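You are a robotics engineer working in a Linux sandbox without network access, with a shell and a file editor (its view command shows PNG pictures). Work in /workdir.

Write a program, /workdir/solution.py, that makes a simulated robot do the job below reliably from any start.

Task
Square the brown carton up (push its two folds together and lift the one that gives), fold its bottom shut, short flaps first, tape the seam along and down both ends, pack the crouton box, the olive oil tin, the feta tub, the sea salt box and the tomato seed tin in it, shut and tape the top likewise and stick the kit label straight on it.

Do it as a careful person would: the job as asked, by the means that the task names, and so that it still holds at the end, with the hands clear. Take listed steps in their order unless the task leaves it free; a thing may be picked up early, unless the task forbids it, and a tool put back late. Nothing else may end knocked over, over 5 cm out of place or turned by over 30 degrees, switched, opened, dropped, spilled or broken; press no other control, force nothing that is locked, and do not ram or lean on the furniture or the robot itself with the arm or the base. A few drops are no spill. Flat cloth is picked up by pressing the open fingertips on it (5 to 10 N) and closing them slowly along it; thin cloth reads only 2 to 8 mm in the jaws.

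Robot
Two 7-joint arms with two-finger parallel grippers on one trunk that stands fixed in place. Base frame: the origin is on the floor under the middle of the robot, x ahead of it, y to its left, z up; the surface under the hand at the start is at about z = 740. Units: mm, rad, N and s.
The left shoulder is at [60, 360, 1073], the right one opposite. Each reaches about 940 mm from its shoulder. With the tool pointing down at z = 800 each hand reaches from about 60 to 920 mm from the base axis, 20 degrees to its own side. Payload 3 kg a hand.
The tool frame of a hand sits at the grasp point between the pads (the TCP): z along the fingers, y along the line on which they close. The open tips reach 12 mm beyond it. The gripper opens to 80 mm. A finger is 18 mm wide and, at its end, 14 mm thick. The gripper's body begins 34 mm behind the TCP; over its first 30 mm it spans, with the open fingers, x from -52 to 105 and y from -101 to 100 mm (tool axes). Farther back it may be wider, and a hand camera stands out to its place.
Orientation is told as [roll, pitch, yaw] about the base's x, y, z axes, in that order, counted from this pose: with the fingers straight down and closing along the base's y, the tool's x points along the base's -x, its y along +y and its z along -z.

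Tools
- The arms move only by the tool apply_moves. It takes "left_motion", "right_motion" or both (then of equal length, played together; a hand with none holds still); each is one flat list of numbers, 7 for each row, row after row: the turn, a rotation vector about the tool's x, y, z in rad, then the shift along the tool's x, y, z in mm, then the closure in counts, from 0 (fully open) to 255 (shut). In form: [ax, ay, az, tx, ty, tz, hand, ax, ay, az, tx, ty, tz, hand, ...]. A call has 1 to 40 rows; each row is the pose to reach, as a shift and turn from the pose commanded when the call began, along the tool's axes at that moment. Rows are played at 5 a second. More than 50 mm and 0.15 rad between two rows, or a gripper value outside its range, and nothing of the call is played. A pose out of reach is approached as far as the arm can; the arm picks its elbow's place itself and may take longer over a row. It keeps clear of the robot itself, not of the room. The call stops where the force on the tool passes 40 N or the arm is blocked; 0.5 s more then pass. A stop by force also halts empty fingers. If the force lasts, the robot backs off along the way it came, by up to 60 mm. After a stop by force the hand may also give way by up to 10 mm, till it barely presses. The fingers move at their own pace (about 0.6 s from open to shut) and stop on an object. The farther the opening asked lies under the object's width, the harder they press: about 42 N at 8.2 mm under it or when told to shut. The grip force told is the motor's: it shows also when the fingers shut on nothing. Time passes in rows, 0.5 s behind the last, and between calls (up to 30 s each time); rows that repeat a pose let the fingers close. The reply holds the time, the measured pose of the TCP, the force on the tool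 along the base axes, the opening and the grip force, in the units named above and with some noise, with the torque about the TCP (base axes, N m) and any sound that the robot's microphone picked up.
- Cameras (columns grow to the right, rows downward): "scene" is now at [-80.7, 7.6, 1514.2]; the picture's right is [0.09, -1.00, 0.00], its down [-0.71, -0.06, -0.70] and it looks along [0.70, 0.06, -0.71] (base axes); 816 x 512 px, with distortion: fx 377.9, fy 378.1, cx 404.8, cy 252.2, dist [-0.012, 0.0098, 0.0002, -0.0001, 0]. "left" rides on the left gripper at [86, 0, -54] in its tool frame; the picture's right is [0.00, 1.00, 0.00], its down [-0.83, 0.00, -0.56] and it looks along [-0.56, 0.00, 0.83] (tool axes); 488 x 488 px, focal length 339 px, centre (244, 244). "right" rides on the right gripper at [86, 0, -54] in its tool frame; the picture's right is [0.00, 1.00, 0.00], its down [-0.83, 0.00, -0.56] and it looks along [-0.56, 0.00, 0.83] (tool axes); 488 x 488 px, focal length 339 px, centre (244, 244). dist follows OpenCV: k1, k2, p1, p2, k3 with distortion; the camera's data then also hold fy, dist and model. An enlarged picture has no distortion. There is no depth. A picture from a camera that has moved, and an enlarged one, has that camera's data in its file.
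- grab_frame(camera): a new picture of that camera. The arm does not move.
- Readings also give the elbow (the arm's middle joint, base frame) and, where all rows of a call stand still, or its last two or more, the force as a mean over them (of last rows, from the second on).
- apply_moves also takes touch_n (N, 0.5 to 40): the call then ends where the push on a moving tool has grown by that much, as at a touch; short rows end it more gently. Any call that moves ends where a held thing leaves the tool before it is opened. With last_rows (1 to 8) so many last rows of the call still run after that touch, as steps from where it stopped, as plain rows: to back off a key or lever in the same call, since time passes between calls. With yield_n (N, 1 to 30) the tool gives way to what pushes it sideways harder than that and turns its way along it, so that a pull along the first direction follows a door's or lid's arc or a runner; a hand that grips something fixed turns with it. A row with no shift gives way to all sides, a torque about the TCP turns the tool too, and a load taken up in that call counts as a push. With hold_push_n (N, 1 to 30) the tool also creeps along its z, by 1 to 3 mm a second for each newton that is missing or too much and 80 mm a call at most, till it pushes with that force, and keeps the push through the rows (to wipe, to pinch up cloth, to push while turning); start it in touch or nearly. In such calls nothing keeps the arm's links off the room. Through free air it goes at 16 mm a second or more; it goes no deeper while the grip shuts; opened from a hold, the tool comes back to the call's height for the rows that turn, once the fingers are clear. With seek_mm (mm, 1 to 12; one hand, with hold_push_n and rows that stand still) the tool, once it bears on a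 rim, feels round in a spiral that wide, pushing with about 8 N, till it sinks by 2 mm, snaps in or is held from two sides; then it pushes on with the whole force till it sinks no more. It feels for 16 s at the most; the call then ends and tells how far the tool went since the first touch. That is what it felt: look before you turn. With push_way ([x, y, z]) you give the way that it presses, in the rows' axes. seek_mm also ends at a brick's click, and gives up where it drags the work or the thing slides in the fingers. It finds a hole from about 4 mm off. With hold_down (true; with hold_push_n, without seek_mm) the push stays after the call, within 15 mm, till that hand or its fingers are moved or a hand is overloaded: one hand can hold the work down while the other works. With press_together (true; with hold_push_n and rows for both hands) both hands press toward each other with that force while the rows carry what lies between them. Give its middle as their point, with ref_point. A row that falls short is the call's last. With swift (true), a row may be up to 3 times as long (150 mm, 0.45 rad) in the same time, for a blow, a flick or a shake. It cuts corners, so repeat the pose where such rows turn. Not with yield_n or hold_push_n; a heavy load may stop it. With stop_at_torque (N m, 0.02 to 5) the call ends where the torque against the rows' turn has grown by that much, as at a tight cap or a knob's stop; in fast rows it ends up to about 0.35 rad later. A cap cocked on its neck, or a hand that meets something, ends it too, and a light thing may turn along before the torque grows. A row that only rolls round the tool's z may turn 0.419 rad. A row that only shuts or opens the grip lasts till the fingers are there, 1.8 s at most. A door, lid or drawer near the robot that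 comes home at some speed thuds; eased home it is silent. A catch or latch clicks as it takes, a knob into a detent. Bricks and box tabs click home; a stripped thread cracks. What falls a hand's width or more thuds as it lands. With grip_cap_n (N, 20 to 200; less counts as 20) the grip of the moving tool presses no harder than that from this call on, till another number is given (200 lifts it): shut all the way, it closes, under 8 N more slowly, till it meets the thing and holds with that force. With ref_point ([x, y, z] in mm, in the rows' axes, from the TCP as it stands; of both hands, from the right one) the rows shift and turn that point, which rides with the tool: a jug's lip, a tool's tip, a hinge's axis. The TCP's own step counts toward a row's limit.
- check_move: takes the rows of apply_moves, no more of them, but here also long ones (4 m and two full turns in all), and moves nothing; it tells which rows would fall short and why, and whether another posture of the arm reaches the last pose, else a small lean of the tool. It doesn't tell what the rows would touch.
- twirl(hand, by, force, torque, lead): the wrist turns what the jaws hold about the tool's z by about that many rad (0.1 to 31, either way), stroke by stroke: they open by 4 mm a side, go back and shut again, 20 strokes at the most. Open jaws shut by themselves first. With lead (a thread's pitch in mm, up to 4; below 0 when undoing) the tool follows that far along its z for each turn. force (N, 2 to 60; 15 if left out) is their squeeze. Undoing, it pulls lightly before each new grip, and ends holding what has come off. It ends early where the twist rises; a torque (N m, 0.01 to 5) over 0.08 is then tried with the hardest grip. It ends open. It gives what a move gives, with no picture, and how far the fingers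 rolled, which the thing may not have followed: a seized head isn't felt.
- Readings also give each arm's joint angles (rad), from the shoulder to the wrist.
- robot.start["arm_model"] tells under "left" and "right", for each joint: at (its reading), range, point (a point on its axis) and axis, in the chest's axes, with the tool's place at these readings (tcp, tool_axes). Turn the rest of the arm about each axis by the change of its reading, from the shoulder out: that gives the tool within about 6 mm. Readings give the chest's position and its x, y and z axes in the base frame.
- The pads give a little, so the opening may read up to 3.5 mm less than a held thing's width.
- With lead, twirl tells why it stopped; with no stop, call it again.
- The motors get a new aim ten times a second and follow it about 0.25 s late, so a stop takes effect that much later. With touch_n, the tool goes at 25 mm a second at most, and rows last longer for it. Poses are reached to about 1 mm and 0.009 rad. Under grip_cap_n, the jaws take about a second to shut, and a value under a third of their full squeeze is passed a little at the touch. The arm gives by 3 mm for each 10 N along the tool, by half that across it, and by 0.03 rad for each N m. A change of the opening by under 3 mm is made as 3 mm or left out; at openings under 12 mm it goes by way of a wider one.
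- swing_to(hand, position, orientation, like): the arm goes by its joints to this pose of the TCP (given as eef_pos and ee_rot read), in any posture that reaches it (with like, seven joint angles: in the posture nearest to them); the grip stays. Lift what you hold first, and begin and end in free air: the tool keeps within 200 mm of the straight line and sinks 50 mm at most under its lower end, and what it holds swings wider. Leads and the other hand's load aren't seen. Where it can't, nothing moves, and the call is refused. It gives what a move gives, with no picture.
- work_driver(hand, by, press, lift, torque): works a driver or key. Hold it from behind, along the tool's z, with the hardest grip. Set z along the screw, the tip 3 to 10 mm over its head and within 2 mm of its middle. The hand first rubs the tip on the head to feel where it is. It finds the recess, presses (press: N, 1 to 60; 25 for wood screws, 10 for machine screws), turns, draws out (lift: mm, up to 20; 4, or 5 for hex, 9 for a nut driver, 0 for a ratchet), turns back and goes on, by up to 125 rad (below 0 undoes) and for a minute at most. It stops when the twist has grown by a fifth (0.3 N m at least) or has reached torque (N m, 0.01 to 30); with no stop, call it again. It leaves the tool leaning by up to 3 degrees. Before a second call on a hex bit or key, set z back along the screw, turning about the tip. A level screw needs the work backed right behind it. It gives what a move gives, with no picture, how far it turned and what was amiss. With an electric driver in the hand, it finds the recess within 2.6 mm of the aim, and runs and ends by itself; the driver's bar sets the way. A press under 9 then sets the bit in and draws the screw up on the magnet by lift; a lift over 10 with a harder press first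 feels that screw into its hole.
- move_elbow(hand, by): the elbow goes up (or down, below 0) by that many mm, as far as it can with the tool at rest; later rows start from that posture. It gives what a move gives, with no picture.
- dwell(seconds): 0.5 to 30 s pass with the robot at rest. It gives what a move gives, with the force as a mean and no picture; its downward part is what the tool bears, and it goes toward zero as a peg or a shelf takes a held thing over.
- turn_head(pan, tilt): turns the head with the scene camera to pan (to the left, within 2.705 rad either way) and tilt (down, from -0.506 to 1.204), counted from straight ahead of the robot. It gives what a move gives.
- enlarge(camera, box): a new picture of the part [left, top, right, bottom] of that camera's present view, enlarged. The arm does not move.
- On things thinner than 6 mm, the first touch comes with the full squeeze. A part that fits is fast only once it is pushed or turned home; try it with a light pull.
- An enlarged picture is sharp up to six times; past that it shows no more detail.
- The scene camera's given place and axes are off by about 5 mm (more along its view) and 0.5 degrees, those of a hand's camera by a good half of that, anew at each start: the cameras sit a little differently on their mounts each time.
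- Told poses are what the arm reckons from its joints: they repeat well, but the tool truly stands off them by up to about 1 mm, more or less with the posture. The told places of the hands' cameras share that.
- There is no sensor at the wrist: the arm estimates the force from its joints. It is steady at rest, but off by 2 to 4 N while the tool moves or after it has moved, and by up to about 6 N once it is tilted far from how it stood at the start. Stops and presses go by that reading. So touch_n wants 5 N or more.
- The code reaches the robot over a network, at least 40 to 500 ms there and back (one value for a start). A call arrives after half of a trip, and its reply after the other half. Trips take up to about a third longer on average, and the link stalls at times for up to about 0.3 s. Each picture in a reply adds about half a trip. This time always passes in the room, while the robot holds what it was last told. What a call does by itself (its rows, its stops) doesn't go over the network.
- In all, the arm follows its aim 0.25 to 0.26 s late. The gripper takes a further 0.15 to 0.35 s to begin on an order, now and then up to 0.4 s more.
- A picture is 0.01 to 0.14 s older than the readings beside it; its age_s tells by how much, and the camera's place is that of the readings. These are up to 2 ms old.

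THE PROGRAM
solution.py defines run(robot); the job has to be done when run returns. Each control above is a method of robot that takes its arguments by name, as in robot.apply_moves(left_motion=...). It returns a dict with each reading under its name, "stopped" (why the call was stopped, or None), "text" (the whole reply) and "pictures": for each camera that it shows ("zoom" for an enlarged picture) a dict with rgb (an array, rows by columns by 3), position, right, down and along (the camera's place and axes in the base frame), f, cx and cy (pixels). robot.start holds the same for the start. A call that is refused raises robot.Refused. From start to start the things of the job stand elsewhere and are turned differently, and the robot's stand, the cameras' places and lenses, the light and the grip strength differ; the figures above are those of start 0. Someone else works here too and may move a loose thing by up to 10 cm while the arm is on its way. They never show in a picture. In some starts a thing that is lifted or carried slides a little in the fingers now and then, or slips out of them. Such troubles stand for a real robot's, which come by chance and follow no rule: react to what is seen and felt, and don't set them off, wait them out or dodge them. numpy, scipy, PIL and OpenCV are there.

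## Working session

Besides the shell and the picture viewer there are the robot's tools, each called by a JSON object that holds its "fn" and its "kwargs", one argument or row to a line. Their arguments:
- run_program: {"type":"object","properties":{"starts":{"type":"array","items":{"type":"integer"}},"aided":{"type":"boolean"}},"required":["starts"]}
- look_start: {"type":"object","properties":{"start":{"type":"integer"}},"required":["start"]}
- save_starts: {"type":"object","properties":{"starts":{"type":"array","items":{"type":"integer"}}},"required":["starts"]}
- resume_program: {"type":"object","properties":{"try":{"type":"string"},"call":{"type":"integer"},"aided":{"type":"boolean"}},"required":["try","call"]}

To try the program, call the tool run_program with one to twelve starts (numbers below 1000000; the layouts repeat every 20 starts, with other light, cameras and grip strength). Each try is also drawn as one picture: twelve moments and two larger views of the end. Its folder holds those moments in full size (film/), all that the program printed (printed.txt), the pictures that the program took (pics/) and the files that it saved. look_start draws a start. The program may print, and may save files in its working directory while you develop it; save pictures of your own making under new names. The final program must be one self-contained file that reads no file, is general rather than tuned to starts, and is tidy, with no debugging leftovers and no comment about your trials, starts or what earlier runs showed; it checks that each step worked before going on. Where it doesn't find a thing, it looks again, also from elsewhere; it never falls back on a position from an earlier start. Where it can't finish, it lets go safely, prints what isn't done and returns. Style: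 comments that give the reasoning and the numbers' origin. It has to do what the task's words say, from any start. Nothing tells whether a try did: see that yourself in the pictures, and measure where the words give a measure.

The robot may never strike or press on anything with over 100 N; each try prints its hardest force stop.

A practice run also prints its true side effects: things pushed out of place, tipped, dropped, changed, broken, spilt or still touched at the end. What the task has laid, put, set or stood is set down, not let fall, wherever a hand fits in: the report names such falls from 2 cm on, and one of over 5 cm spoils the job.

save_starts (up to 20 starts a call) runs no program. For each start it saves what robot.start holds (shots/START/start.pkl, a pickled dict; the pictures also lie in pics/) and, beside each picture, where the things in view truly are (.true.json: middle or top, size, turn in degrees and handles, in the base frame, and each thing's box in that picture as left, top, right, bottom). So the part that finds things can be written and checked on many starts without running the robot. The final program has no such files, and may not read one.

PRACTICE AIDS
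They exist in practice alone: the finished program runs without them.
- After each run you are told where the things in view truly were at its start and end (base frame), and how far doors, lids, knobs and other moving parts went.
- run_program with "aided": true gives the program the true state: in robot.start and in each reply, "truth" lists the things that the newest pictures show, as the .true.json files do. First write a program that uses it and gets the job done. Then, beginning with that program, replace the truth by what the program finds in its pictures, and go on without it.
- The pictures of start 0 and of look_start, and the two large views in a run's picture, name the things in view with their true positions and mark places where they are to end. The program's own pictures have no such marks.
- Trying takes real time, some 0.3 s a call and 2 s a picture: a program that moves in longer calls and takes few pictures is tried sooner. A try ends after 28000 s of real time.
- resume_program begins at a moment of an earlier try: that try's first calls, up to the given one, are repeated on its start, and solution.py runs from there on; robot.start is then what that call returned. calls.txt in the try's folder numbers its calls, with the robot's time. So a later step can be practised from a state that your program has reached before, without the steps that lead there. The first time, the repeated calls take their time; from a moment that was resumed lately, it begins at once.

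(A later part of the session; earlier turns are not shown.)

```bash
cd /workdir && cat src/40_steps.py src/50_job.py
```

```text
# ---------------------------------------------------------------------------------------------
# Where the hands go on the carton
#
# It is 240 by 170 inside, of 3.5 mm card; its walls are 101 high and its flaps 87 long. The hinges
# lie on the inner faces, those of the long flaps 4 mm above those of the short ones.

CARD, LONG, SHORT, FLAP = 3.5, 240, 170, 87
END, FLANK = LONG / 2 + CARD, SHORT / 2 + CARD  # the outer faces, from the middle
TAPE, TAIL = 48, 56  # the tape's width, and how far it is to go down the ends
CREASED, SHUT = (48, 48, 86, 86), (90, 90, 90, 90)  # the flaps as they spring back, and under the tape


def tip_on(point, normal, r, opening):
    """The step that puts the fingertips' rear edge at a point of a face with this outward normal.

    That edge is the one away from the camera. Where the front edge would cut into the face, the
    tips rest on that one.
    """
    return np.array(point, float) - r @ (-9, 0, 12) + normal * max(0, -18 * (r[:, 0] @ normal)), r, opening


def placed(step, origin, frame):
    return origin + frame @ step[0], frame @ step[1], step[2]


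def pair(steps):
    """Steps of (left, right) as the two paths of a move."""
    return dict(zip(HANDS, zip(*steps)))


def leaning(side, lean):
    """Fingers down, camera toward +y or -y, and the wrist leaning that way."""
    return axes((0, -side * sin(lean), -cos(lean)), (0, side * cos(lean), -sin(lean)))


# The fingers take the folds this far toward the bottom flaps. When the tube has been stood on end,
# the hands, then upright, end that much higher over the things on the table.
FOLD_OFFSET, FOLD_OPENING = 22, 20


def folds(flat, angle, gap=0, up=0):
    """Both hands at the folds of the carton as it opens; angle is that inside the folds.

    The crease between the lower walls stays on the table. The right fold is the one that gives: the
    right fingers lean over it, so as to push on its upper layer, and lift it as they push. From 55
    degrees on the long wall rises too, which keeps the line between the folds level.
    """
    tilt = max(0, min(angle - 55, np.interp(angle, (55, 90, 120), (16, 35, 45))))
    crease = np.array([-FOLD_OFFSET, -35, TABLE + 5 + up])
    left = crease + Z + LONG * np.array([0, cos(tilt), sin(tilt)])
    right = crease + SHORT * np.array([0, -cos(angle - tilt), sin(angle - tilt)])
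    # The arms give under the 10 N that it takes to start the folds; after that it takes 2 N.
    squeeze = (np.interp(angle, (2, 8, 14, 25, 60, 90), (2, 4, 3, 0, -2, -3)) - gap) * unit(left - right)
    steps = []
    for side, point, lean, height in ((1, left, np.interp(angle - tilt, (55, 80, 90), (4, 35, 55)), 2.8),
                                      (-1, right, np.interp(angle, (0, 50, 90, 135), (-12, -20, 0, 50)), 9)):
        r = leaning(side, lean)
        step = (point - side * squeeze - r @ (-9, 0, 12 - height), r, FOLD_OPENING)
        steps.append(placed(step, np.r_[flat[:2], 0], rz(flat[2])))
    return steps


def tube_grip(centre, frame, gap, lean=78):
    """Both hands on the short walls of the tube, opened to its stop at 135 degrees.

    There it is rigid, and the folds lie straight across from each other. The fingers hold on a
    wall only within some 15 degrees of its normal.
    """
    return [placed(tip_on((-FOLD_OFFSET, s * (FLANK + gap), 8 * s), s * Y, leaning(s, lean), FOLD_OPENING), centre, frame)
            for s in (1, -1)]


def tube_turn(xy, yaw):
    """The tube is stood on end in the air, bottom flaps up. Its corners sweep a radius of 220 mm."""
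    return [tube_grip(np.r_[xy, TABLE + 290], rz(yaw * u) @ ry(90 * u), -4) for u in np.linspace(0, 1, 7)]


def tube_release(xy, yaw):
    """The hands leave the tube that stands on end. It follows them for 45 mm."""
    return [tube_grip(np.r_[xy, TABLE + 137 + up], rz(yaw) @ ry(90), gap)
            for gap, up in ((-4, 0), (30, 0), (70, 25), (75, 190))]


class Carton:
    """The squared carton: x across the seam and away from the robot, y along it to the left.

    Heights count from the hinges of the upper short flaps. Bottom up, it stands on its top flaps.
    """

    def __init__(self, xy, yaw, bottom_up, skew=0, flaps=(0, 0, 0, 0), taped=False):
        self.xy, self.yaw, self.bottom_up, self.skew, self.taped = np.array(xy, float), yaw, bottom_up, skew, taped
        self.flaps = np.array(flaps, float)  # near, far, right, left; 0 is upright and 90 is shut
        self.origin = np.r_[self.xy, TABLE + (182.5 if bottom_up else 98.5)]
        self.frame = rz(yaw)

    def with_flaps(self, flaps, taped=False):
        return Carton(self.xy, self.yaw, self.bottom_up, self.skew, flaps, taped)

    def step(self, step):
        return placed(step, self.origin, self.frame)

    def at(self, local):
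        return self.origin + np.asarray(local, float) @ self.frame.T

    def box(self, local):
        """A block that is told in its axes, but by its height over the floor."""
        return Box(self.frame @ local.centre + np.r_[self.xy, 0], self.frame @ local.axes, 2 * local.half)

    def block(self):
        """All the room that it takes up."""
        rise = FLAP * cos(min(self.flaps.min(), 90)) + 8
        return standing(self.xy, self.yaw, (2 * FLANK + 4, 2 * END + 4 + SHORT * abs(sin(self.skew)),
                                            self.origin[2] + rise - TABLE))

    def outline(self):
        """Its edges and its panels."""
        edges, panels, askew = [], [], rz(self.skew)
        sides = [(s * SHORT / 2 * askew @ X, s * X, LONG, 4) for s in (-1, 1)]
        sides += [(s * LONG / 2 * Y, s * askew @ Y, SHORT, 0) for s in (-1, 1)]
        for (middle, out, width, level), bent in zip(sides, self.flaps):
            hinge = self.at(middle + level * Z)
            for length, angle, inset in ((TABLE - hinge[2], 0, -1), (FLAP, bent, 5)):
                frame = self.frame @ axes(Z * cos(angle) - out * sin(angle), out * cos(angle) + Z * sin(angle))
                panels.append(Box(hinge + frame @ (CARD / 2, 0, length / 2), frame, (CARD, width - inset, abs(length))))
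                rim = np.array([(1, 1, -1), (1, 1, 1), (1, -1, 1), (1, -1, -1), (1, 1, -1)]) * panels[-1].half
                edges.append(line(*panels[-1].at(rim[:5 if length < 0 else 4])))
            edges.append(line(*panels[-1].at(rim[1:3] * (-1, 1, 1))))
        if self.taped:  # the walls and the long flaps' ends still show, and so do the tape's edges
            edges = edges[::3] + [e[::2] for e in edges[1:6:3]] + [line(*self.lane(s * TAPE / 2)) for s in (1, -1)]
        return np.concatenate(edges), panels

    def lane(self, x):
        """The corners of a line that runs with the tape, x off its middle."""
        return self.at([(x, -END, 7.5 - TAIL), (x, -END, 7.5), (x, END, 7.5), (x, END, 7.5 - TAIL)])

    def view_from(self, side):
        """A hand over one end, its camera looking down into the carton."""
        return self.step((np.array([0, side * 190, 165.0]), leaning(side, 0), 80))

    def short_flap_grip(self, side, opening, up=0):
        """Jaws from above over a short flap, 30 mm down it."""
        return self.step((np.array([0, side * (END - CARD / 2), 69 + up]), rz(self.skew) @ DOWN, opening))

    def straddle(self, side, angle, radius, opening, roll=0, gap=0, out=0, up=0):
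        """A hand at one end, its jaws astride the near long flap's side edge.

        The inner finger is on the short flap, which stands at the angle, at the radius from its
        hinge. roll turns the hand with the long flap.
        """
        r = axes((0, -side * cos(25), -sin(25)), Z)
        along, normal = np.array([0, -side * sin(angle), cos(angle)]), np.array([0, side * cos(angle), sin(angle)])
        point = (-FLANK + CARD / 2, side * (LONG / 2 + out), up) + along * radius + normal * (CARD + gap)
        hinge = np.array([-SHORT / 2, 0, 4])
        return self.step(placed(shifted(tip_on(point, normal, r, opening), -hinge), hinge, ry(roll)))

    def folding(self, side):
        """The way of a hand while it holds the short flaps down and bends the near long flap over them."""
        down = lambda *roll, **more: self.straddle(side, 89.5, 22.5, 0, *roll, **more)
        way = [self.straddle(side, 0, 35, 24, gap=35, up=110), self.straddle(side, 0, 35, 24, gap=35), down(), down(38)]
        if side < 0:
            return way + [down(34, up=25, out=50)]
        return way + [down(34, up=42), down(54, up=42), down(54, up=42, out=50)]

    def push(self, side, angle, gap=0):
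        """Shut fingers on a long flap: the right hand's on the near one (side -1), the left's on the far one.

        The hands stand back to back, as close as they can, so that their pushes hardly turn the carton.
        The right one leans toward the robot, out of the far flap's way. The fingertips, 28 mm across,
        roll from their inner edge to their outer one and never slide.
        """
        along, normal = np.array([-side * sin(angle), 0, cos(angle)]), np.array([side * cos(angle), 0, sin(angle)])
        r = ry(-28 * (side < 0)) @ leaning(side, 15)
        edge = -14 if r[:, 1] @ normal > -0.01 else 14
        point = (side * SHORT / 2, side * 28, 4) + along * (54 - edge)
        return self.step((point + normal * (CARD + gap) - r @ (-9, edge, 12), r, 0))

    def fingers_on(self, side, x, y, height, opening, lean=0):
        """Fingertips over the shut top, the camera and the lean toward the hand's own end."""
        return self.step(tip_on((x, y, 7.5 + height), Z, leaning(side, lean), opening))

    def gun(self, y, height, angle):
        """The gun's origin and axes with its roller across the seam; at angle 0 it points down."""
        ahead = np.array([0, sin(angle), -cos(angle)])
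        return self.at((0, y, 7.5 + height)), self.frame @ axes(-X, ahead)

    def inside(self, y, z, opening, lean=0):
        """A hand in the open carton. It is 157 deep with its camera and fits only at x = 26."""
        return self.at((26, y, z - self.origin[2])), self.frame @ rx(lean) @ DOWN, opening

    def label(self, laid, up=0, opening=0, away=0):
        """The left hand as it rolls the label out over the near flap and half of the tape."""
        r = axes((0, -cos(62), -sin(62)), X)
        return self.step((np.array([-42, laid - 57, 7.5 + up]) - r[:, 2] * (109.5 - laid + away), r, opening))


def find_carton(views, guess, others, spread):
    """The carton near the guess, and the share of its edges that were seen.

    spread: how far off the guess may be in place, in yaw, in skew and in the flaps' angles.
    """
    def carton(x):
        return Carton(x[:2], x[2], guess.bottom_up, x[3], x[4:], guess.taped)

    x = np.r_[guess.xy, guess.yaw, guess.skew, guess.flaps]
    spread = np.repeat(spread, (2, 1, 1, 4)) * np.repeat((1, not guess.taped), 4)
    # The flaps are fitted when the place is known, as the search is surer with fewer unknowns.
    for part in ((1, 1, 1, 1, 0, 0, 0, 0), (0, 0, 0, 0, 1, 1, 1, 1), (0.3,) * 8):
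        x, quality = fit(lambda x: carton(x).outline(), x, spread * part + 1e-3, views, others, 12, (1, 0.3))
    return carton(x), quality


def search_carton(views, guess, others, spread):
    """Like find_carton, for a carton that may have been moved by 100 mm and turned."""
    def carton(x):
        return Carton(x[:2], x[2], guess.bottom_up, guess.skew, guess.flaps, guess.taped)

    shifts = [s for s in grid_of(range(-105, 106, 30), range(-105, 106, 30), (-14, 0, 14)) if norm(s[:2]) < 125]
    fits = [fit(lambda x: carton(x).outline(), np.r_[guess.xy, guess.yaw] + s, (11, 11, 5), views, others, 30, (1,))
            for s in shifts]
    return max((find_carton(views, carton(x), others, spread) for x, _ in sorted(fits, key=lambda f: -f[1])[:4]),
               key=lambda f: f[1])


def taped_share(views, c):
    """The shares of the right tail, the seam and the left tail that show tape.

    Tape takes the blue out of the card's colour. Where it glares, another picture shows that.
    """
    def blue(view, points):
        r, _, b = np.moveaxis(sample(view.log, view.project(points)), -1, 0)
        return b - r

    shares = []
    for leg, normal in enumerate(np.array([-Y, Z, Y]) @ c.frame.T):
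        lines = np.array([np.linspace(*c.lane(x)[leg:leg + 2], 14)[1:-1] for x in (-38, -14, 14, 38)])
        step = np.zeros(lines.shape[1])
        for v in views:
            if unit(v.eye - lines[0, 0]) @ normal > 0.15:
                b = blue(v, lines)
                step = np.maximum(step, (b[::3].max(0) - b[1:3].max(0)) * v.shows(lines).all(0))
        if DEBUG: DEBUG.append(step.round(2))  # DEV
        shares.append(np.mean(step > 0.25))
    return np.array(shares)


def wall_grip(centre, yaw, roll, gap, tilt=None):
    """Open jaws against both end walls; roll turns the carton over, about its seam.

    The wrists lean up by 12 degrees at both ends of the turn; the camera starts below.
    """
    tilt = 12 * (roll / 90 - 1) if tilt is None else tilt
    return [placed(tip_on((0, s * (END + gap), 9), s * Y, axes((0, -s * cos(tilt), sin(tilt)), -Z), 80),
                   centre, rz(yaw) @ ry(roll)) for s in (1, -1)]


def turn_over(start, goal, height, gap=-3.3):
    """The steps that turn the carton over; it is held at this height when bottom up."""
    top = TABLE + 235  # its open flaps then clear the feeder
    steps = [wall_grip(np.r_[start.xy, z], start.yaw, 0, gap) for z in (height, top)]
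    steps += [wall_grip(np.r_[start.xy + (goal.xy - start.xy) * u, top], start.yaw + (goal.yaw - start.yaw) * u,
                        180 * u, gap) for u in np.linspace(0, 1, 13)[1:]]
    return steps + [wall_grip(np.r_[goal.xy, 2 * TABLE + 190 - height], goal.yaw, 180, gap)]


# The jaws take the handle at its front end, near the gun's centre of weight. They lean 25 degrees
# toward the roller, which keeps the wrist within its range all the way round the carton.
GUN_GRIP = (np.array([-176, 32.7, 5.0]), ry(-25) @ DOWN @ rz(180), 0)


def gun_at(pose, grip):
    """The gun's origin and axes, from the pose of the hand and its grip."""
    frame = pose[1] @ grip[1].T
    return pose[0] - frame @ grip[0], frame


def find_gun_grip(views, pose, guess):
    """How the hand holds the gun, or None. The handle can slide and tip in the jaws."""
    def grip(x):
        return guess[0] + (x[0], 0, x[1]), ry(x[2]) @ guess[1], 0

    def model(x):
        origin, frame = gun_at(pose, grip(x))
        return origin + edges @ frame.T, gun_boxes(origin, frame)[:4]

    edges = np.concatenate([GUN_EDGES, ring((*ROLL, -24.5), 54.3, 20), ring((0, 0, -24.5), 12.4, 8)])
    fits = [fit(model, (0, 0, 0), spread, views, (), 3) for spread in ((1.5, 1.5, 1), (5, 4, 4), (9, 6, 7))]
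    x, quality = max(fits, key=lambda f: f[1])
    note('gun grip', _f(x, 1), 'q%.2f' % quality)  # DEV
    return grip(x) if quality > 0.42 else None


# The roller's way (y, height, the gun's angle): up the right end, along the seam, down the left end.
TAPE_WAY = [(-175, -50, 5), (-136, -50, 5), (-136, 12, 5), (0, 12, 5), (112, 12, 5), (112, 12, -58), (136, 12, -58),
            (136, -62, -58), (136, -62, -35), (175, -30, -35)]


def label_grip(label, opening):
    """The label's first 28.5 mm stand out over the feeder's bar and tip up into the slanting jaws."""
    r = axes((cos(50), 0, -sin(50)), Y)
    return placed((np.array([-28.5, 0, 0]) - 25 * r[:, 2], r, opening), np.r_[label[:2], LABEL_LEVEL], rz(label[2]))


# ---------------------------------------------------------------------------------------------
# Keeping track of the table

def above(x, y, z, yaw=0, pitch=0, hand='left'):
    """A step with open jaws pointing down, told for the left hand and mirrored for the right."""
    return np.array([x, y * SIDE[hand], z], float), rz(yaw * SIDE[hand]) @ ry(pitch) @ DOWN, 80


STAND_BY = (380, 540, 1100)  # here a hand is out of the head's sight of the table
# Turning the hands between the pictures tells where the cameras sit on them.
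FIRST_LOOKS = (STAND_BY, (430, 330, 1080), (450, 240, 1080, -60), (600, 260, 1080, -130), (520, 300, 1060, -50, 30),
               (560, 190, 1100, 0, -8))
FURTHER_LOOKS = ((450, 520, 1020, 0, 15), (620, 480, 1020, -50, 15), (420, 400, 1000, 50), (680, 330, 1050, -20, 20),
                 (340, 200, 1020, 0, 15))


CLEAR_LEVEL = TABLE + 290  # over the flaps of the carton, whichever way up it stands
CARTON_SEEN = 0.42  # a right fit shows over half of the edges, a wrong one a third at most


class Job:
    """The robot, and where the things were last seen."""

    def __init__(self, robot):
        self.arms = Arms(robot)
        self.eyes = Eyes(self.arms)
        self.room, self.seen, self.views = Room({}, 0), {}, []
        self.carton = self.clutter = self.tube_place = self.work_place = None
        self.gun_home = None
        self.held, self.grip = {}, {}  # for each hand: the name of what it holds, and how it holds it
        self.packed = {}  # the goods in the carton, as blocks in its axes

    def put(self, name, place):
        self.seen[name], self.room.things[name] = place, THINGS[name][1](place)

    def remove(self, name):
        self.room.things.pop(name, None)

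    def hold(self, hand, name, grip, balls):
        self.remove(name)
        self.held[hand], self.grip[hand], self.arms.load[hand] = name, grip, np.array(balls, float)

    def let_go(self, hand, opening):
        self.held.pop(hand, None)
        self.arms.load[hand] = NO_LOAD
        self.arms.jaws(**{hand: opening})

    def withdraw(self):
        """After a stop, take the hands out of the work. What they still hold, they keep."""
        arms = self.arms
        for hand in HANDS[::-1]:  # the left hand may be holding the carton against the right one
            if arms.opening(hand) < 10 and self.held.get(hand) != 'kit label':
                self.let_go(hand, 14)
            centres, radii = arms.balls(hand)
            low = CLEAR_LEVEL - (centres[:, 2] - radii)[len(ARM_RADII):].min()
            if low > 0:
                arms.ease(6, **{hand: [shifted(back(arms.aim[hand], 30), 20 * Z)]})
                arms.ease(25, **{hand: [shifted(arms.aim[hand], max(0, low - 20) * Z)]})

    def attempt(self, step, *more):
        """Do a step; where a move of it is stopped, withdraw and do it again."""
        for _ in range(4):
            try:
                return step(self, *more)
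            except (Stopped, self.arms.robot.Refused) as stop:
                why = str(stop)
                note('AGAIN', step.__name__, why[:90], [f'{f.name}:{f.lineno}' for f in _tb.extract_tb(stop.__traceback__)[1:]])  # DEV
            self.withdraw()
        raise Unfinished(why)

    def blocks(self, *without):
        return self.room.without(*without).blocks() + ([self.carton.block()] if self.carton else [])

    def go(self, **paths):
        """Take the hands, one after the other, to the first steps of their paths."""
        for hand, path in paths.items():
            self.arms.travel(hand, path, self.room.blocks() + (self.carton.outline()[1] if self.carton else []))

    def stand_by(self, *hands):
        self.go(**{h: [above(*STAND_BY, hand=h)] for h in hands})

    def seek(self, name, views, reach=None):
        """Find a thing within reach of where it was, or anywhere."""
        find, _, size = THINGS[name]
        area = WHOLE_TABLE if reach is None else near(THINGS[name][1](self.seen[name])[0].centre, size + reach)
        place = find(views, area, self.blocks(name))
        if place is not None:
            self.put(name, place)
        return place is not None

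    def search(self, names, views=(), hands=HANDS):
        """Look from more and more places till the things are found."""
        views = list(views)
        for look in (None,) + FURTHER_LOOKS:
            if look:
                self.go(**{h: [above(*look, hand=h)] for h in hands})
                views += [self.eyes.hand(h) for h in hands]
            names = [name for name in names if not self.seek(name, views)]
            if not names:
                return
        raise Unfinished('cannot find the ' + ' or the '.join(names))

    def find_again(self, name):
        hands = [h for h in HANDS if h not in self.held]
        self.remove(name)
        self.arms.lift(CLEAR_LEVEL, *hands)
        self.stand_by(*hands)
        self.search([name], self.overview() + [self.eyes.hand(h) for h in hands], hands)

    def look(self, name, hands):
        """Look at a thing again from where the hands are; tells by how much it has moved."""
        old = THINGS[name][1](self.seen[name])
        views = [self.eyes.hand(h) for h in hands]
        if not self.seek(name, views, 15):
            views.append(self.eyes.scene(near(old[0].centre, THINGS[name][2] + 120)))
            if not self.seek(name, views, 120):
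                self.find_again(name)
                return np.inf
        return max(cdist(a.corners(), b.corners()).min(1).max() for a, b in zip(old, self.room.things[name]))

    def overview(self):
        return [self.eyes.scene((300, 1000, y - 200, y + 200), TABLE + 120) for y in (430, 0, -430)]

    def look_round(self):
        """Someone may have moved something; tells whether it is so."""
        self.stand_by(*HANDS)
        views, before = self.overview() + [self.eyes.hand(h) for h in HANDS], dict(self.room.things)
        for name in before:
            old = self.seen[name]
            if self.seek(name, views, 15) or self.seek(name, views, 120):
                if cdist(before[name][0].corners(), self.room.things[name][0].corners()).min(1).max() < 9:
                    self.put(name, old)  # that came from closer pictures
        return any(norm(before[name][0].centre - self.room.things[name][0].centre) > 0 for name in before)

    def see_carton(self, hands, spread=(5, 3, 1, 4)):
        """Measure the carton from where the hands are; tells by how much its corners have moved."""
        old, blocks = self.carton, self.room.blocks()
        self.views = [self.eyes.hand(h) for h in hands] + [self.eyes.scene(near(old.xy, 190), old.origin[2] + FLAP)]
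        # Once the flaps are creased, tape may hold them down or not.
        guesses = [old] + [old.with_flaps(CREASED if old.taped else SHUT, not old.taped)] * int(old.flaps.min() > 30)
        c, quality = max((find_carton(self.views, g, blocks, spread) for g in guesses), key=lambda f: f[1])
        if quality < CARTON_SEEN:
            note('carton not there q%.2f' % quality)  # DEV
            self.views[-1] = self.eyes.scene(near(old.xy, 290), old.origin[2] + FLAP)
            c, quality = max((search_carton(self.views, g, blocks, spread) for g in guesses), key=lambda f: f[1])
        note('carton', _f(c.xy), _f([c.yaw, c.skew], 1), _f(c.flaps), c.taped, 'q%.2f' % quality, true_carton())  # DEV
        if quality < CARTON_SEEN:
            raise Unfinished('cannot find the carton')
        self.carton = c
        return norm(c.xy - old.xy) + 2.6 * abs(c.yaw - old.yaw)

    def look_at_carton(self, guess, spread=(7, 4, 1, 4)):
        """Measure the carton well, with the hands over its ends."""
        self.carton = guess
        for _ in range(3):
            self.go(**{h: [self.carton.view_from(SIDE[h])] for h in HANDS})
            if self.see_carton(HANDS, spread) < 50:
                break
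        return self.carton

    def come_to_carton(self, paths):
        """Take the hands to the first steps of paths(carton), and see that it has stayed where it was."""
        for _ in range(4):
            c = self.carton
            self.go(**paths(c))
            if self.see_carton(list(paths(c))) < 7:
                self.carton = c
                return c
            if not self.held:
                self.look_at_carton(self.carton)
        raise Unfinished('the carton does not stay in its place')


def survey(job):
    """Look at the table from all sides, calibrate the cameras and find everything."""
    arms, eyes = job.arms, job.eyes
    arms.move(FAST, **{h: [(np.r_[arms.aim[h][0][:2] - (30, 0), STAND_BY[2]], arms.aim[h][1], 80),
                           above(*STAND_BY, hand=h)] for h in HANDS})
    eyes.aim_head()
    views = job.overview()
    for look in FIRST_LOOKS:
        arms.move(FAST, **{h: [above(*look, hand=h)] for h in HANDS})
        views += [eyes.hand(h) for h in HANDS]
    eyes.mounts, eyes.tints = calibrate(views), tints(views)
    for v in views:
        v.tint(eyes.tints[v.camera])
    job.seek('leaflet', views)  # only an obstacle, which need not be there
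    job.search([name for name in THINGS if name != 'leaflet'], views)
    job.room.front = find_front(views, job.blocks())
    job.clutter = find_clutter(views, job.blocks(), job.room.front)
```

View /tmp/a.png

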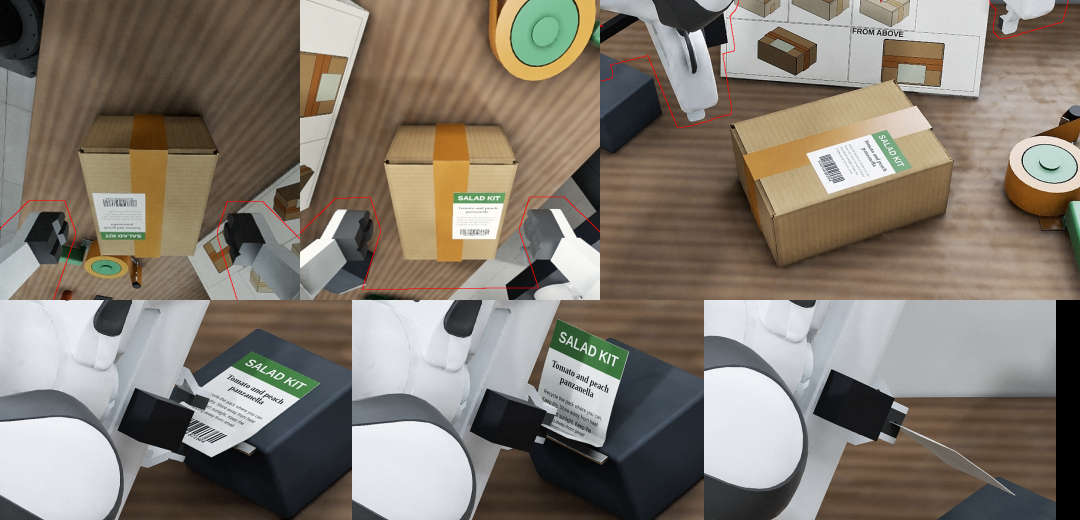

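```bash
cd /workdir && cat src/55_goods.py src/60_erect.py src/65_shut.py src/67_tape.py
```

```text
# ---------------------------------------------------------------------------------------------
# Handling the goods

CARRY_LEVEL = TABLE + 270  # the goods then pass over the open flaps
GENTLE = 20  # the lightest grip there is; the goods are light cartons and tubs


def drag(arms, force, **paths):
    """Press on a thing with the fingertips and draw it along: they hold better than the table does."""
    arms.move(25, **{h: [shifted(p[0], 14 * Z)] for h, p in paths.items()})
    arms.move(CREEP, **{h: [shifted(p[0], 4 * Z)] for h, p in paths.items()})
    if arms.press(force, 16, **{h: -Z for h in paths}):
        arms.move(**{h: [shifted(s, arms.aim[h][0] - p[0][0]) for s in p] for h, p in paths.items()})
    arms.nudge(**{h: 12 * Z for h in paths})
    arms.nudge(FAST, **{h: 90 * Z for h in paths})


def gap_to(blocks, *steps):
    points = np.concatenate([hand_points(s) for s in steps])
    return min(box.distance(points).min() for box in blocks)


def hand_for(box):
    return 'left' if box.centre[1] > -60 else 'right'


def easiest(hand, options, blocks):
    """Of several paths, the one with most room for the hand and most freedom for the arm."""
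    def worth(path):
        return min(gap_to(blocks, *path), 14) + 25 * min(margin([(hand, [shifted(path[0], 70 * Z)] + path)]), 0.4)

    return max(options, key=worth)


def draw_out(job, name):
    """Slide one of the goods to where the hand has room to grasp it."""
    box, hand = job.seen[name], hand_for(job.seen[name])
    goal = job.room.without(name).for_good(box, np.r_[job.clutter, skin(job.carton.block()) if job.carton else job.clutter],
                                           sliding=True)
    by = np.r_[goal[:2] - box.centre[:2], 0]
    presses = [(box.at((0, 0, box.half[2] + 12)), rz(yaw) @ DOWN, 12) for yaw in range(-180, 180, 15)]
    path = easiest(hand, [[p, shifted(p, by)] for p in presses], job.blocks(name))
    job.go(**{hand: [shifted(path[0], 70 * Z)] + path})
    if job.look(name, [hand]) < 12:
        box = job.seen[name]
        drag(job.arms, 6, **{hand: [shifted(p, box.at((0, 0, box.half[2] + 12)) - path[0][0]) for p in path]})
        job.put(name, Box(box.centre + by, box.axes, 2 * box.half))


def pick(job, name):
    """Take one of the goods from the table; tells with which hand. The grip is its block in the tool's axes."""
    arms = job.arms
    for hand, held in job.held.items():
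        if held == name:
            return hand
    if name not in job.room.things:
        job.find_again(name)
    for _ in range(7):
        hand = hand_for(job.seen[name])

        def grasps():
            return [[grasp(job.seen[name], turned)] for turned in (0, 180)]

        step = easiest(hand, grasps(), job.blocks(name))[0]
        if gap_to(job.blocks(name), step) < 7:
            draw_out(job, name)
            continue
        job.go(**{hand: [shifted(step, 70 * Z), step]})
        arms.jaws(rest=0, cap=200, **{hand: step[2]})
        if job.look(name, [hand]) > 25:
            continue
        box, step = job.seen[name], min(grasps(), key=lambda g: distance(g[0], step)[1])[0]
        if gap_to(job.blocks(name), step) < 4:
            continue
        arms.move(25, **{hand: [shifted(step, 45 * Z), shifted(step, 24 * Z)]})
        if not arms.move(touch=10, **{hand: [step]}):
            arms.jaws(cap=GENTLE, **{hand: 0})
            if abs(arms.opening(hand) + 1.5 - 2 * box.half[1]) < 5:
                p, r = arms.pose(hand)
                job.hold(hand, name, Box((box.centre - p) @ r * (1, 0, 1), r.T @ box.axes, 2 * box.half),
                         [(0, 0, 14, norm(box.half))])
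                arms.move(**{hand: [shifted(step, 20 * Z, 0)]})
                arms.lift(TABLE + 170, hand)
                return hand
            arms.jaws(**{hand: step[2]})
        arms.nudge(25, **{hand: 70 * Z})
    raise Unfinished(f'cannot pick up the {name}')


def set_aside(job, name, zone):
    """Put one of the goods down where it is out of the way of the work."""
    arms = job.arms
    hand = pick(job, name)
    size = 2 * job.grip[hand].half
    goal = job.room.for_good(job.seen[name], np.r_[job.clutter, zone])
    box = standing(goal, goal[2], size)
    step = easiest(hand, [[grasp(box, turned)] for turned in (0, 180)], job.blocks())[0]
    job.go(**{hand: [shifted(step, 70 * Z, 0), step]})
    arms.move(25, **{hand: [shifted(step, 15 * Z, 0)]})
    arms.move(CREEP, touch=8, **{hand: [shifted(step, 0, 0)]})
    job.let_go(hand, step[2])
    arms.nudge(25, **{hand: 70 * Z})
    job.put(name, box)


# ---------------------------------------------------------------------------------------------
# Squaring the carton up

def make_room(job):
    """Choose the places of the whole job, clear them, and slide the flat carton to the first one."""
    flat, room = job.seen['flat carton'], job.room.without('flat carton')
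    squaring = room.for_squaring(flat)
    room = room.without(*squaring.hinder)
    _, before, after = room.for_turning()
    tube = room.without(*before.hinder, *after.hinder).for_tube(before.place)
    job.tube_place, job.work_place = tube.place, before.place
    choices = squaring, before, after, tube
    note('plan', *[f'[{_f(c.place)}] {c.cost:.0f} {c.hinder or ""}' for c in choices], 'flat', _f(flat))  # DEV
    for name in GOODS:
        if any(name in c.hinder for c in choices):
            job.attempt(set_aside, name, np.concatenate([c.zone for c in choices]))
    if norm(squaring.place - flat) > 0:
        def presses(place):
            return [placed(((0, s * 110, TABLE + 24), leaning(s, 0), FOLD_OPENING), np.r_[place[:2], 0], rz(place[2]))
                    for s in (1, -1)]

        job.go(**pair([[shifted(s, 90 * Z) for s in presses(flat)], presses(flat), presses(squaring.place)]))
        if job.look('flat carton', HANDS) < 15:
            drag(job.arms, 7, **pair([presses(p) for p in np.linspace(job.seen['flat carton'], squaring.place, 5)]))
            job.put('flat carton', squaring.place)


def open_tube(job):
    """Push the folds together till the tube is at its stop, and hold it by its short walls."""
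    arms, flat = job.arms, job.seen['flat carton']
    arms.move(25, **pair([folds(flat, 2, 8, 60), folds(flat, 2, 8, 12)]))
    arms.move(CREEP, **pair([folds(flat, 2, 8), folds(flat, 2)]))
    try:
        arms.move(**pair([folds(flat, angle) for angle in np.linspace(2, 30, 12)]))
    except Stopped:
        return False
    arms.move(**pair([folds(flat, angle) for angle in np.linspace(34, 126, 24)]))
    middle = np.r_[flat[:2], TABLE + 175] + rz(flat[2]) @ (0, 50, 0)
    arms.move(**pair([tube_grip(middle, rz(flat[2]), 8)]))
    free = {h: arms.force(h) for h in HANDS}
    arms.move(CREEP, **pair([tube_grip(middle, rz(flat[2]), -4)]))
    note('tube grip', [_f((arms.force(h) - free[h]) @ rz(flat[2])) for h in HANDS])  # DEV
    return True


def square_up(job):
    """Open the flat carton and stand it on its top flaps."""
    arms = job.arms
    for _ in range(5):
        make_room(job)
        flat, (*xy, yaw) = job.seen['flat carton'], job.tube_place
        job.go(**pair([folds(flat, 2, 8, 110)] + [folds(flat, angle) for angle in (2, 55, 90, 126)]
                      + tube_turn(xy, yaw) + tube_release(xy, yaw)))
        moved = job.look('flat carton', HANDS)
        note('flat', _f(job.seen['flat carton'], 1), 'moved %.1f' % moved, true_carton())  # DEV
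        if moved > 9:
            continue
        if open_tube(job):
            break
        arms.move(**pair([folds(flat, 2, 8, 5), folds(flat, 2, 8, 110)]))
    else:
        raise Unfinished('the carton does not open')
    job.remove('flat carton')
    arms.nudge(**{h: 60 * Z for h in HANDS})
    arms.move(15, **pair(tube_turn(xy, yaw)))
    stood, *away = tube_release(xy, yaw)
    arms.move(20, rest=0, **pair([[shifted(s, 14 * Z) for s in stood]]))
    arms.move(CREEP, **pair([stood]))
    arms.move(**pair(away[:2]))
    arms.move(FAST, **pair(away[2:]))
    # Let go, the tube springs back to about 103 degrees.
    job.carton = Carton(xy, yaw - 43, True, 13)


def carry_square(job, goal):
    """Take the carton by its short flaps, pull it square and set it down at the goal."""
    arms, c = job.arms, job.carton

    def grips(carton, opening, up=0):
        return [carton.short_flap_grip(SIDE[h], opening, up) for h in HANDS]

    now = np.r_[c.xy, c.yaw, c.skew]
    way = [Carton(x[:2], x[2], c.bottom_up, x[3]) for x in np.linspace(now, np.r_[goal, 0], 8)]
    job.go(**pair([grips(c, 48, 60), grips(c, 48), grips(way[-1], 48)]))
    arms.jaws(rest=0, cap=200, left=48, right=48)
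    arms.move(20, **pair([grips(c, 48)]))
    arms.jaws(left=0, right=0)
    if all(1 < arms.opening(h) < 6 for h in HANDS):
        arms.move(**pair([grips(there, 0, 9) for there in way]))
        arms.move(CREEP, **pair([grips(way[-1], 0)]))
        job.carton = way[-1]
    arms.jaws(left=40, right=40)
    arms.nudge(25, left=60 * Z, right=60 * Z)


def stand_square(job):
    for _ in range(4):
        c = job.look_at_carton(job.carton, (10, 5, 5, 4))
        if abs(c.skew) < 2.5 and norm((np.r_[c.xy, c.yaw] - job.work_place) * (1, 1, 2)) < 12:
            return
        carry_square(job, job.work_place)
    raise Unfinished('the carton does not stay square')


# ---------------------------------------------------------------------------------------------
# Folding the flaps

def fold_flaps(job):
    """Fold the short flaps, then the long ones over them.

    A long flap jams on the short ones' side edges unless these are right down, and all spring back.
    So each hand holds a short flap down with one finger while its jaws bend the near long flap over.
    """
    arms, c = job.arms, job.come_to_carton(lambda c: {h: c.folding(SIDE[h]) for h in HANDS})

    def both(*pose, **more):
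        return [c.straddle(SIDE[h], *pose, **more) for h in HANDS]

    def edge(hand, opening, roll, **more):
        return c.straddle(SIDE[hand], 89.5, 22.5, opening, roll, **more)

    def unhook(hand):
        """The inner finger is wedged between the two flaps. Drawn upward, it would take the carton along."""
        step = edge(hand, 14, 38)
        arms.move(rest=3, **{hand: [step, shifted(step, 4 * SIDE[hand] * step[1][:, 1])]})
        arms.move(5, **{hand: [edge(hand, 14, 38, up=8, out=14)]})

    arms.jaws(rest=0, cap=200, left=24, right=24)
    arms.move(25, **pair([both(0, 35, 24, gap=35)]))
    arms.move(**pair([both(0, 35, 24, gap=6)] + [both(a, 35, 24) for a in range(0, 26, 5)]))
    arms.jaws(left=7, right=7)
    arms.move(**pair([both(a, np.interp(a, (25, 70, 89.5), (35, 19, 22.5)), 7) for a in np.linspace(30, 89.5, 13)]))
    arms.jaws(left=0, right=0)
    arms.move(**pair([both(89.5, 22.5, 0, roll) for roll in np.linspace(0, 38, 11)]))
    # The long flap now holds the short ones. The left hand takes it higher up and bends it further.
    unhook('left')
    arms.move(left=[edge('left', 22, 37, up=20, out=14), edge('left', 22, 36, up=42)])
    arms.jaws(left=0)
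    unhook('right')
    arms.move(right=[edge('right', 22, 37, up=25, out=50)])
    arms.move(left=[shifted(edge('left', 0, roll, up=42), -1.5 * Z) for roll in (40, 45, 50, 55)])
    # The right hand takes the flap over, shuts it, and pins the carton down against the next push.
    c.flaps[:] = 54, 0, 88, 88
    arms.nudge(25, right=c.frame @ (0, -20, 70))
    job.go(right=[shifted(c.push(-1, 53, 30), 75 * Z), c.push(-1, 53), c.push(-1, 90)])
    arms.move(25, right=[c.push(-1, 53, 25)])
    arms.move(right=[c.push(-1, 53, gap) for gap in (8, 4, 0)])
    arms.jaws(left=22)
    arms.move(left=[edge('left', 22, 54, up=42, out=50)])
    arms.move(right=[c.push(-1, a) for a in range(55, 91, 5)] + [c.push(-1, 90, gap) for gap in (-3, -6)])
    c.flaps[0] = 90
    arms.nudge(25, left=c.frame @ (0, 20, 70))
    job.go(left=[shifted(c.push(1, 0, 20), 70 * Z), c.push(1, 0), c.push(1, 90)])
    arms.move(25, left=[c.push(1, 0, 20)])
    arms.move(left=[c.push(1, 0, 6)] + [c.push(1, a) for a in range(0, 91, 5)] + [c.push(1, 90, -3)])
    arms.move(**pair([[c.push(SIDE[h], a) for h in HANDS] for a in range(88, 29, -5)]))
    arms.move(25, **{h: [shifted(c.push(SIDE[h], 30, 15), c.frame @ (0, SIDE[h] * 40, 80))] for h in HANDS})


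def shut(job):
    """Creased to 90 degrees, the long flaps spring back half way; that keeps the short ones down."""
    fold_flaps(job)
    job.look_at_carton(job.carton.with_flaps(CREASED), (7, 4, 1, 7))


def shut_bottom(job):
    shut(job)


def shut_top(job):
    job.look_at_carton(job.carton)
    shut(job)


# ---------------------------------------------------------------------------------------------
# Taping

def take_gun(job):
    arms = job.arms

    def grip():
        return shifted(placed(GUN_GRIP, *job.seen['tape gun']), 0, 42)

    if 'tape gun' not in job.room.things:
        job.find_again('tape gun')
    for _ in range(5):
        job.go(right=[shifted(back(grip(), 70), 60 * Z), grip()])
        if job.look('tape gun', ['right']) > 25:
            continue
        arms.move(25, right=[back(grip(), 70), back(grip(), 30)])
        if not arms.move(touch=10, right=[grip()]):
            arms.jaws(cap=200, right=0)
            if abs(arms.opening('right') - 22) < 4:
                job.gun_home = job.gun_home or job.seen['tape gun']
                job.hold('right', 'tape gun', GUN_GRIP, np.c_[(GUN_BALLS[:, :3] - GUN_GRIP[0]) @ GUN_GRIP[1], GUN_BALLS[:, 3]])
                arms.nudge(right=30 * Z)
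                arms.nudge(25, right=80 * Z)
                return
            arms.jaws(right=42)
        arms.move(25, right=[back(grip(), 70)])
    raise Unfinished('cannot pick up the tape gun')


def put_gun_back(job):
    arms = job.arms
    if 'right' not in job.held:
        take_gun(job)
    step = placed(job.grip['right'], *job.gun_home)
    job.go(right=[shifted(step, 110 * Z), step])
    arms.move(25, right=[shifted(step, 40 * Z)])
    arms.move(6, right=[shifted(step, 8 * Z)])  # a gun that has tipped in the jaws lands 20 mm early
    arms.move(CREEP, right=[shifted(step, Z)])
    job.let_go('right', 42)
    job.put('tape gun', job.gun_home)
    arms.ease(25, right=[back(arms.aim['right'], 60), shifted(back(arms.aim['right'], 60), 60 * Z)])


def lay_tape(job):
    """Run the gun up the right end, along the seam and down the left end, and cut the tape."""
    def hold(c):
        """The left hand shuts both flaps with its open jaws, which leave the tape's lane free."""
        return [c.fingers_on(1, 0, 62, height, 64, 50) for height in (120, 60, 0)]

    def gun(y, height, angle):
        return placed(job.grip['right'], *c.gun(y, height, angle))

    def roller():
        """Where the roller is aimed: along the seam, and above the top."""
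        return ((gun_at(arms.aim['right'], job.grip['right'])[0] - c.origin) @ c.frame - 7.5 * Z)[1:]

    def tell(tag):  # DEV
        note(tag, _f(roller(), 1), 'F', _f(arms.force('right') @ c.frame), 'T', _f(arms.reading['right_torque'] @ c.frame, 1), '|', _f(arms.force('left') @ c.frame), arms.heard.count('rip'), 'snap' in arms.heard)  # DEV

    arms = job.arms
    if 'right' not in job.held:
        take_gun(job)
    c = job.come_to_carton(lambda c: {'right': [placed(job.grip['right'], *c.gun(*way)) for way in [(-175, 80, 5)] + TAPE_WAY],
                                      'left': hold(c)})
    grip = find_gun_grip(job.views, arms.pose('right'), job.grip['right'])
    if grip is None:
        put_gun_back(job)
        raise Stopped('the gun does not sit right in the jaws')
    job.grip['right'], along = grip, c.frame @ Y
    true_gun()  # DEV
    arms.move(20, left=hold(c)[1:2])
    free = {'left': arms.force('left')}
    arms.move(7, left=hold(c)[2:])
    arms.press(20, 14, free, left=-Z)
    tell('held')  # DEV
    arms.move(25, right=[gun(-175, 80, 5), gun(-170, -45, 5)])
    arms.move(right=[gun(-150, -45, 5), gun(-144, -45, 5)])
    # The roller, 12 mm in radius, presses with about 6 N when aimed 7 mm too deep. The arm's reading of
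    # the force is too rough to go by alone; but the tape rips when it sticks, which it does from 4 N on.
    free, arms.heard = {'right': arms.force('right')}, ''
    for wall in (-131, -129, -127, -125):
        stuck = 'rip' in arms.heard
        arms.move(CREEP, right=[gun(wall, -45, 5)])
        if stuck:
            break
    tell('wall')  # DEV
    if 'rip' not in arms.heard:
        raise Stopped('the tape does not stick')
    arms.move(6, right=[gun(wall, -3, 5)] + [gun(-END - (-END - wall) * cos(a), -3 + 12.5 * sin(a), 5) for a in (20, 45, 70, 90)]
              + [gun(-105, 9.5, 5)])
    tell('corner')  # DEV
    arms.press(7, 6, free, right=-Z)
    top = roller()[1]
    tell('top')  # DEV
    arms.move(right=[gun(-20, top, 5)])
    # 100 mm of tape hold the flaps down.
    arms.nudge(6, left=12 * Z)
    arms.ease(FAST, left=[shifted(arms.aim['left'], c.frame @ (0, 110, 110))])
    job.stand_by('left')
    arms.move(right=[gun(112, top, 5)])
    tell('end')  # DEV
    # To roll down the end the gun must trail far over, and the left hand must hold the carton again.
    arms.move(right=[gun(112, 24, 5)] + [gun(112, 24, angle) for angle in np.linspace(5, -58, 9)])
    holds = [c.fingers_on(1, 45, -50, height, 17) for height in (70, 0)]
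    job.go(left=holds)
    arms.move(20, left=[shifted(holds[1], 10 * Z)])
    free = {'left': arms.force('left')}
    arms.move(CREEP, left=[holds[1]])
    arms.press(18, 11, free, left=-Z)
    tell('held')  # DEV
    # Pressed on while it rounds this corner, the roller would hook behind it.
    arms.move(5, right=[gun(118, 14, -58)] + [gun(END + 16 * sin(a), 16 * cos(a), -58) for a in (0, 30, 60, 90)]
              + [gun(END + 16, -12, -58)])
    free = {'right': arms.force('right')}
    arms.move(CREEP, right=[gun(132, -12, -58)])
    arms.press(7, 3.5, free, right=-along)
    wall, arms.heard = roller()[0], ''
    tell('wall')  # DEV
    arms.move(6, right=[gun(wall, -TAIL, -58)])
    tell('down')  # DEV
    for angle in range(-48, -27, 4):  # tipped up, the gun sets its blade on the tape
        arms.move(right=[gun(wall, -TAIL, angle)])
        if 'snap' in arms.heard:
            break
    tell(angle)  # DEV
    job.carton = c.with_flaps(SHUT, True)
    arms.move(right=[gun(150, -TAIL, angle)])
    arms.ease(25, right=[gun(150, -50, -55), gun(148, 35, -55)], left=[shifted(holds[0], 30 * Z)])
    job.stand_by('left')
    arms.ease(30, right=[gun(100, 45, -50), gun(60, 45, 5), gun(-175, 70, 5)])


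def tape(job):
    for _ in range(3):
        job.attempt(lay_tape)
        job.attempt(put_gun_back)
        c = job.look_at_carton(job.carton)
        DEBUG[:] = [0]; note('taped', _f(taped_share(job.views, c), 2), _f([d.min() for d in DEBUG[1:]], 2)); DEBUG.clear()  # DEV
        if c.taped and taped_share(job.views, c).min() > 0.7:
            return
    raise Unfinished('the tape does not hold all along')


def tape_bottom(job):
    tape(job)


def tape_top(job):
    tape(job)
```

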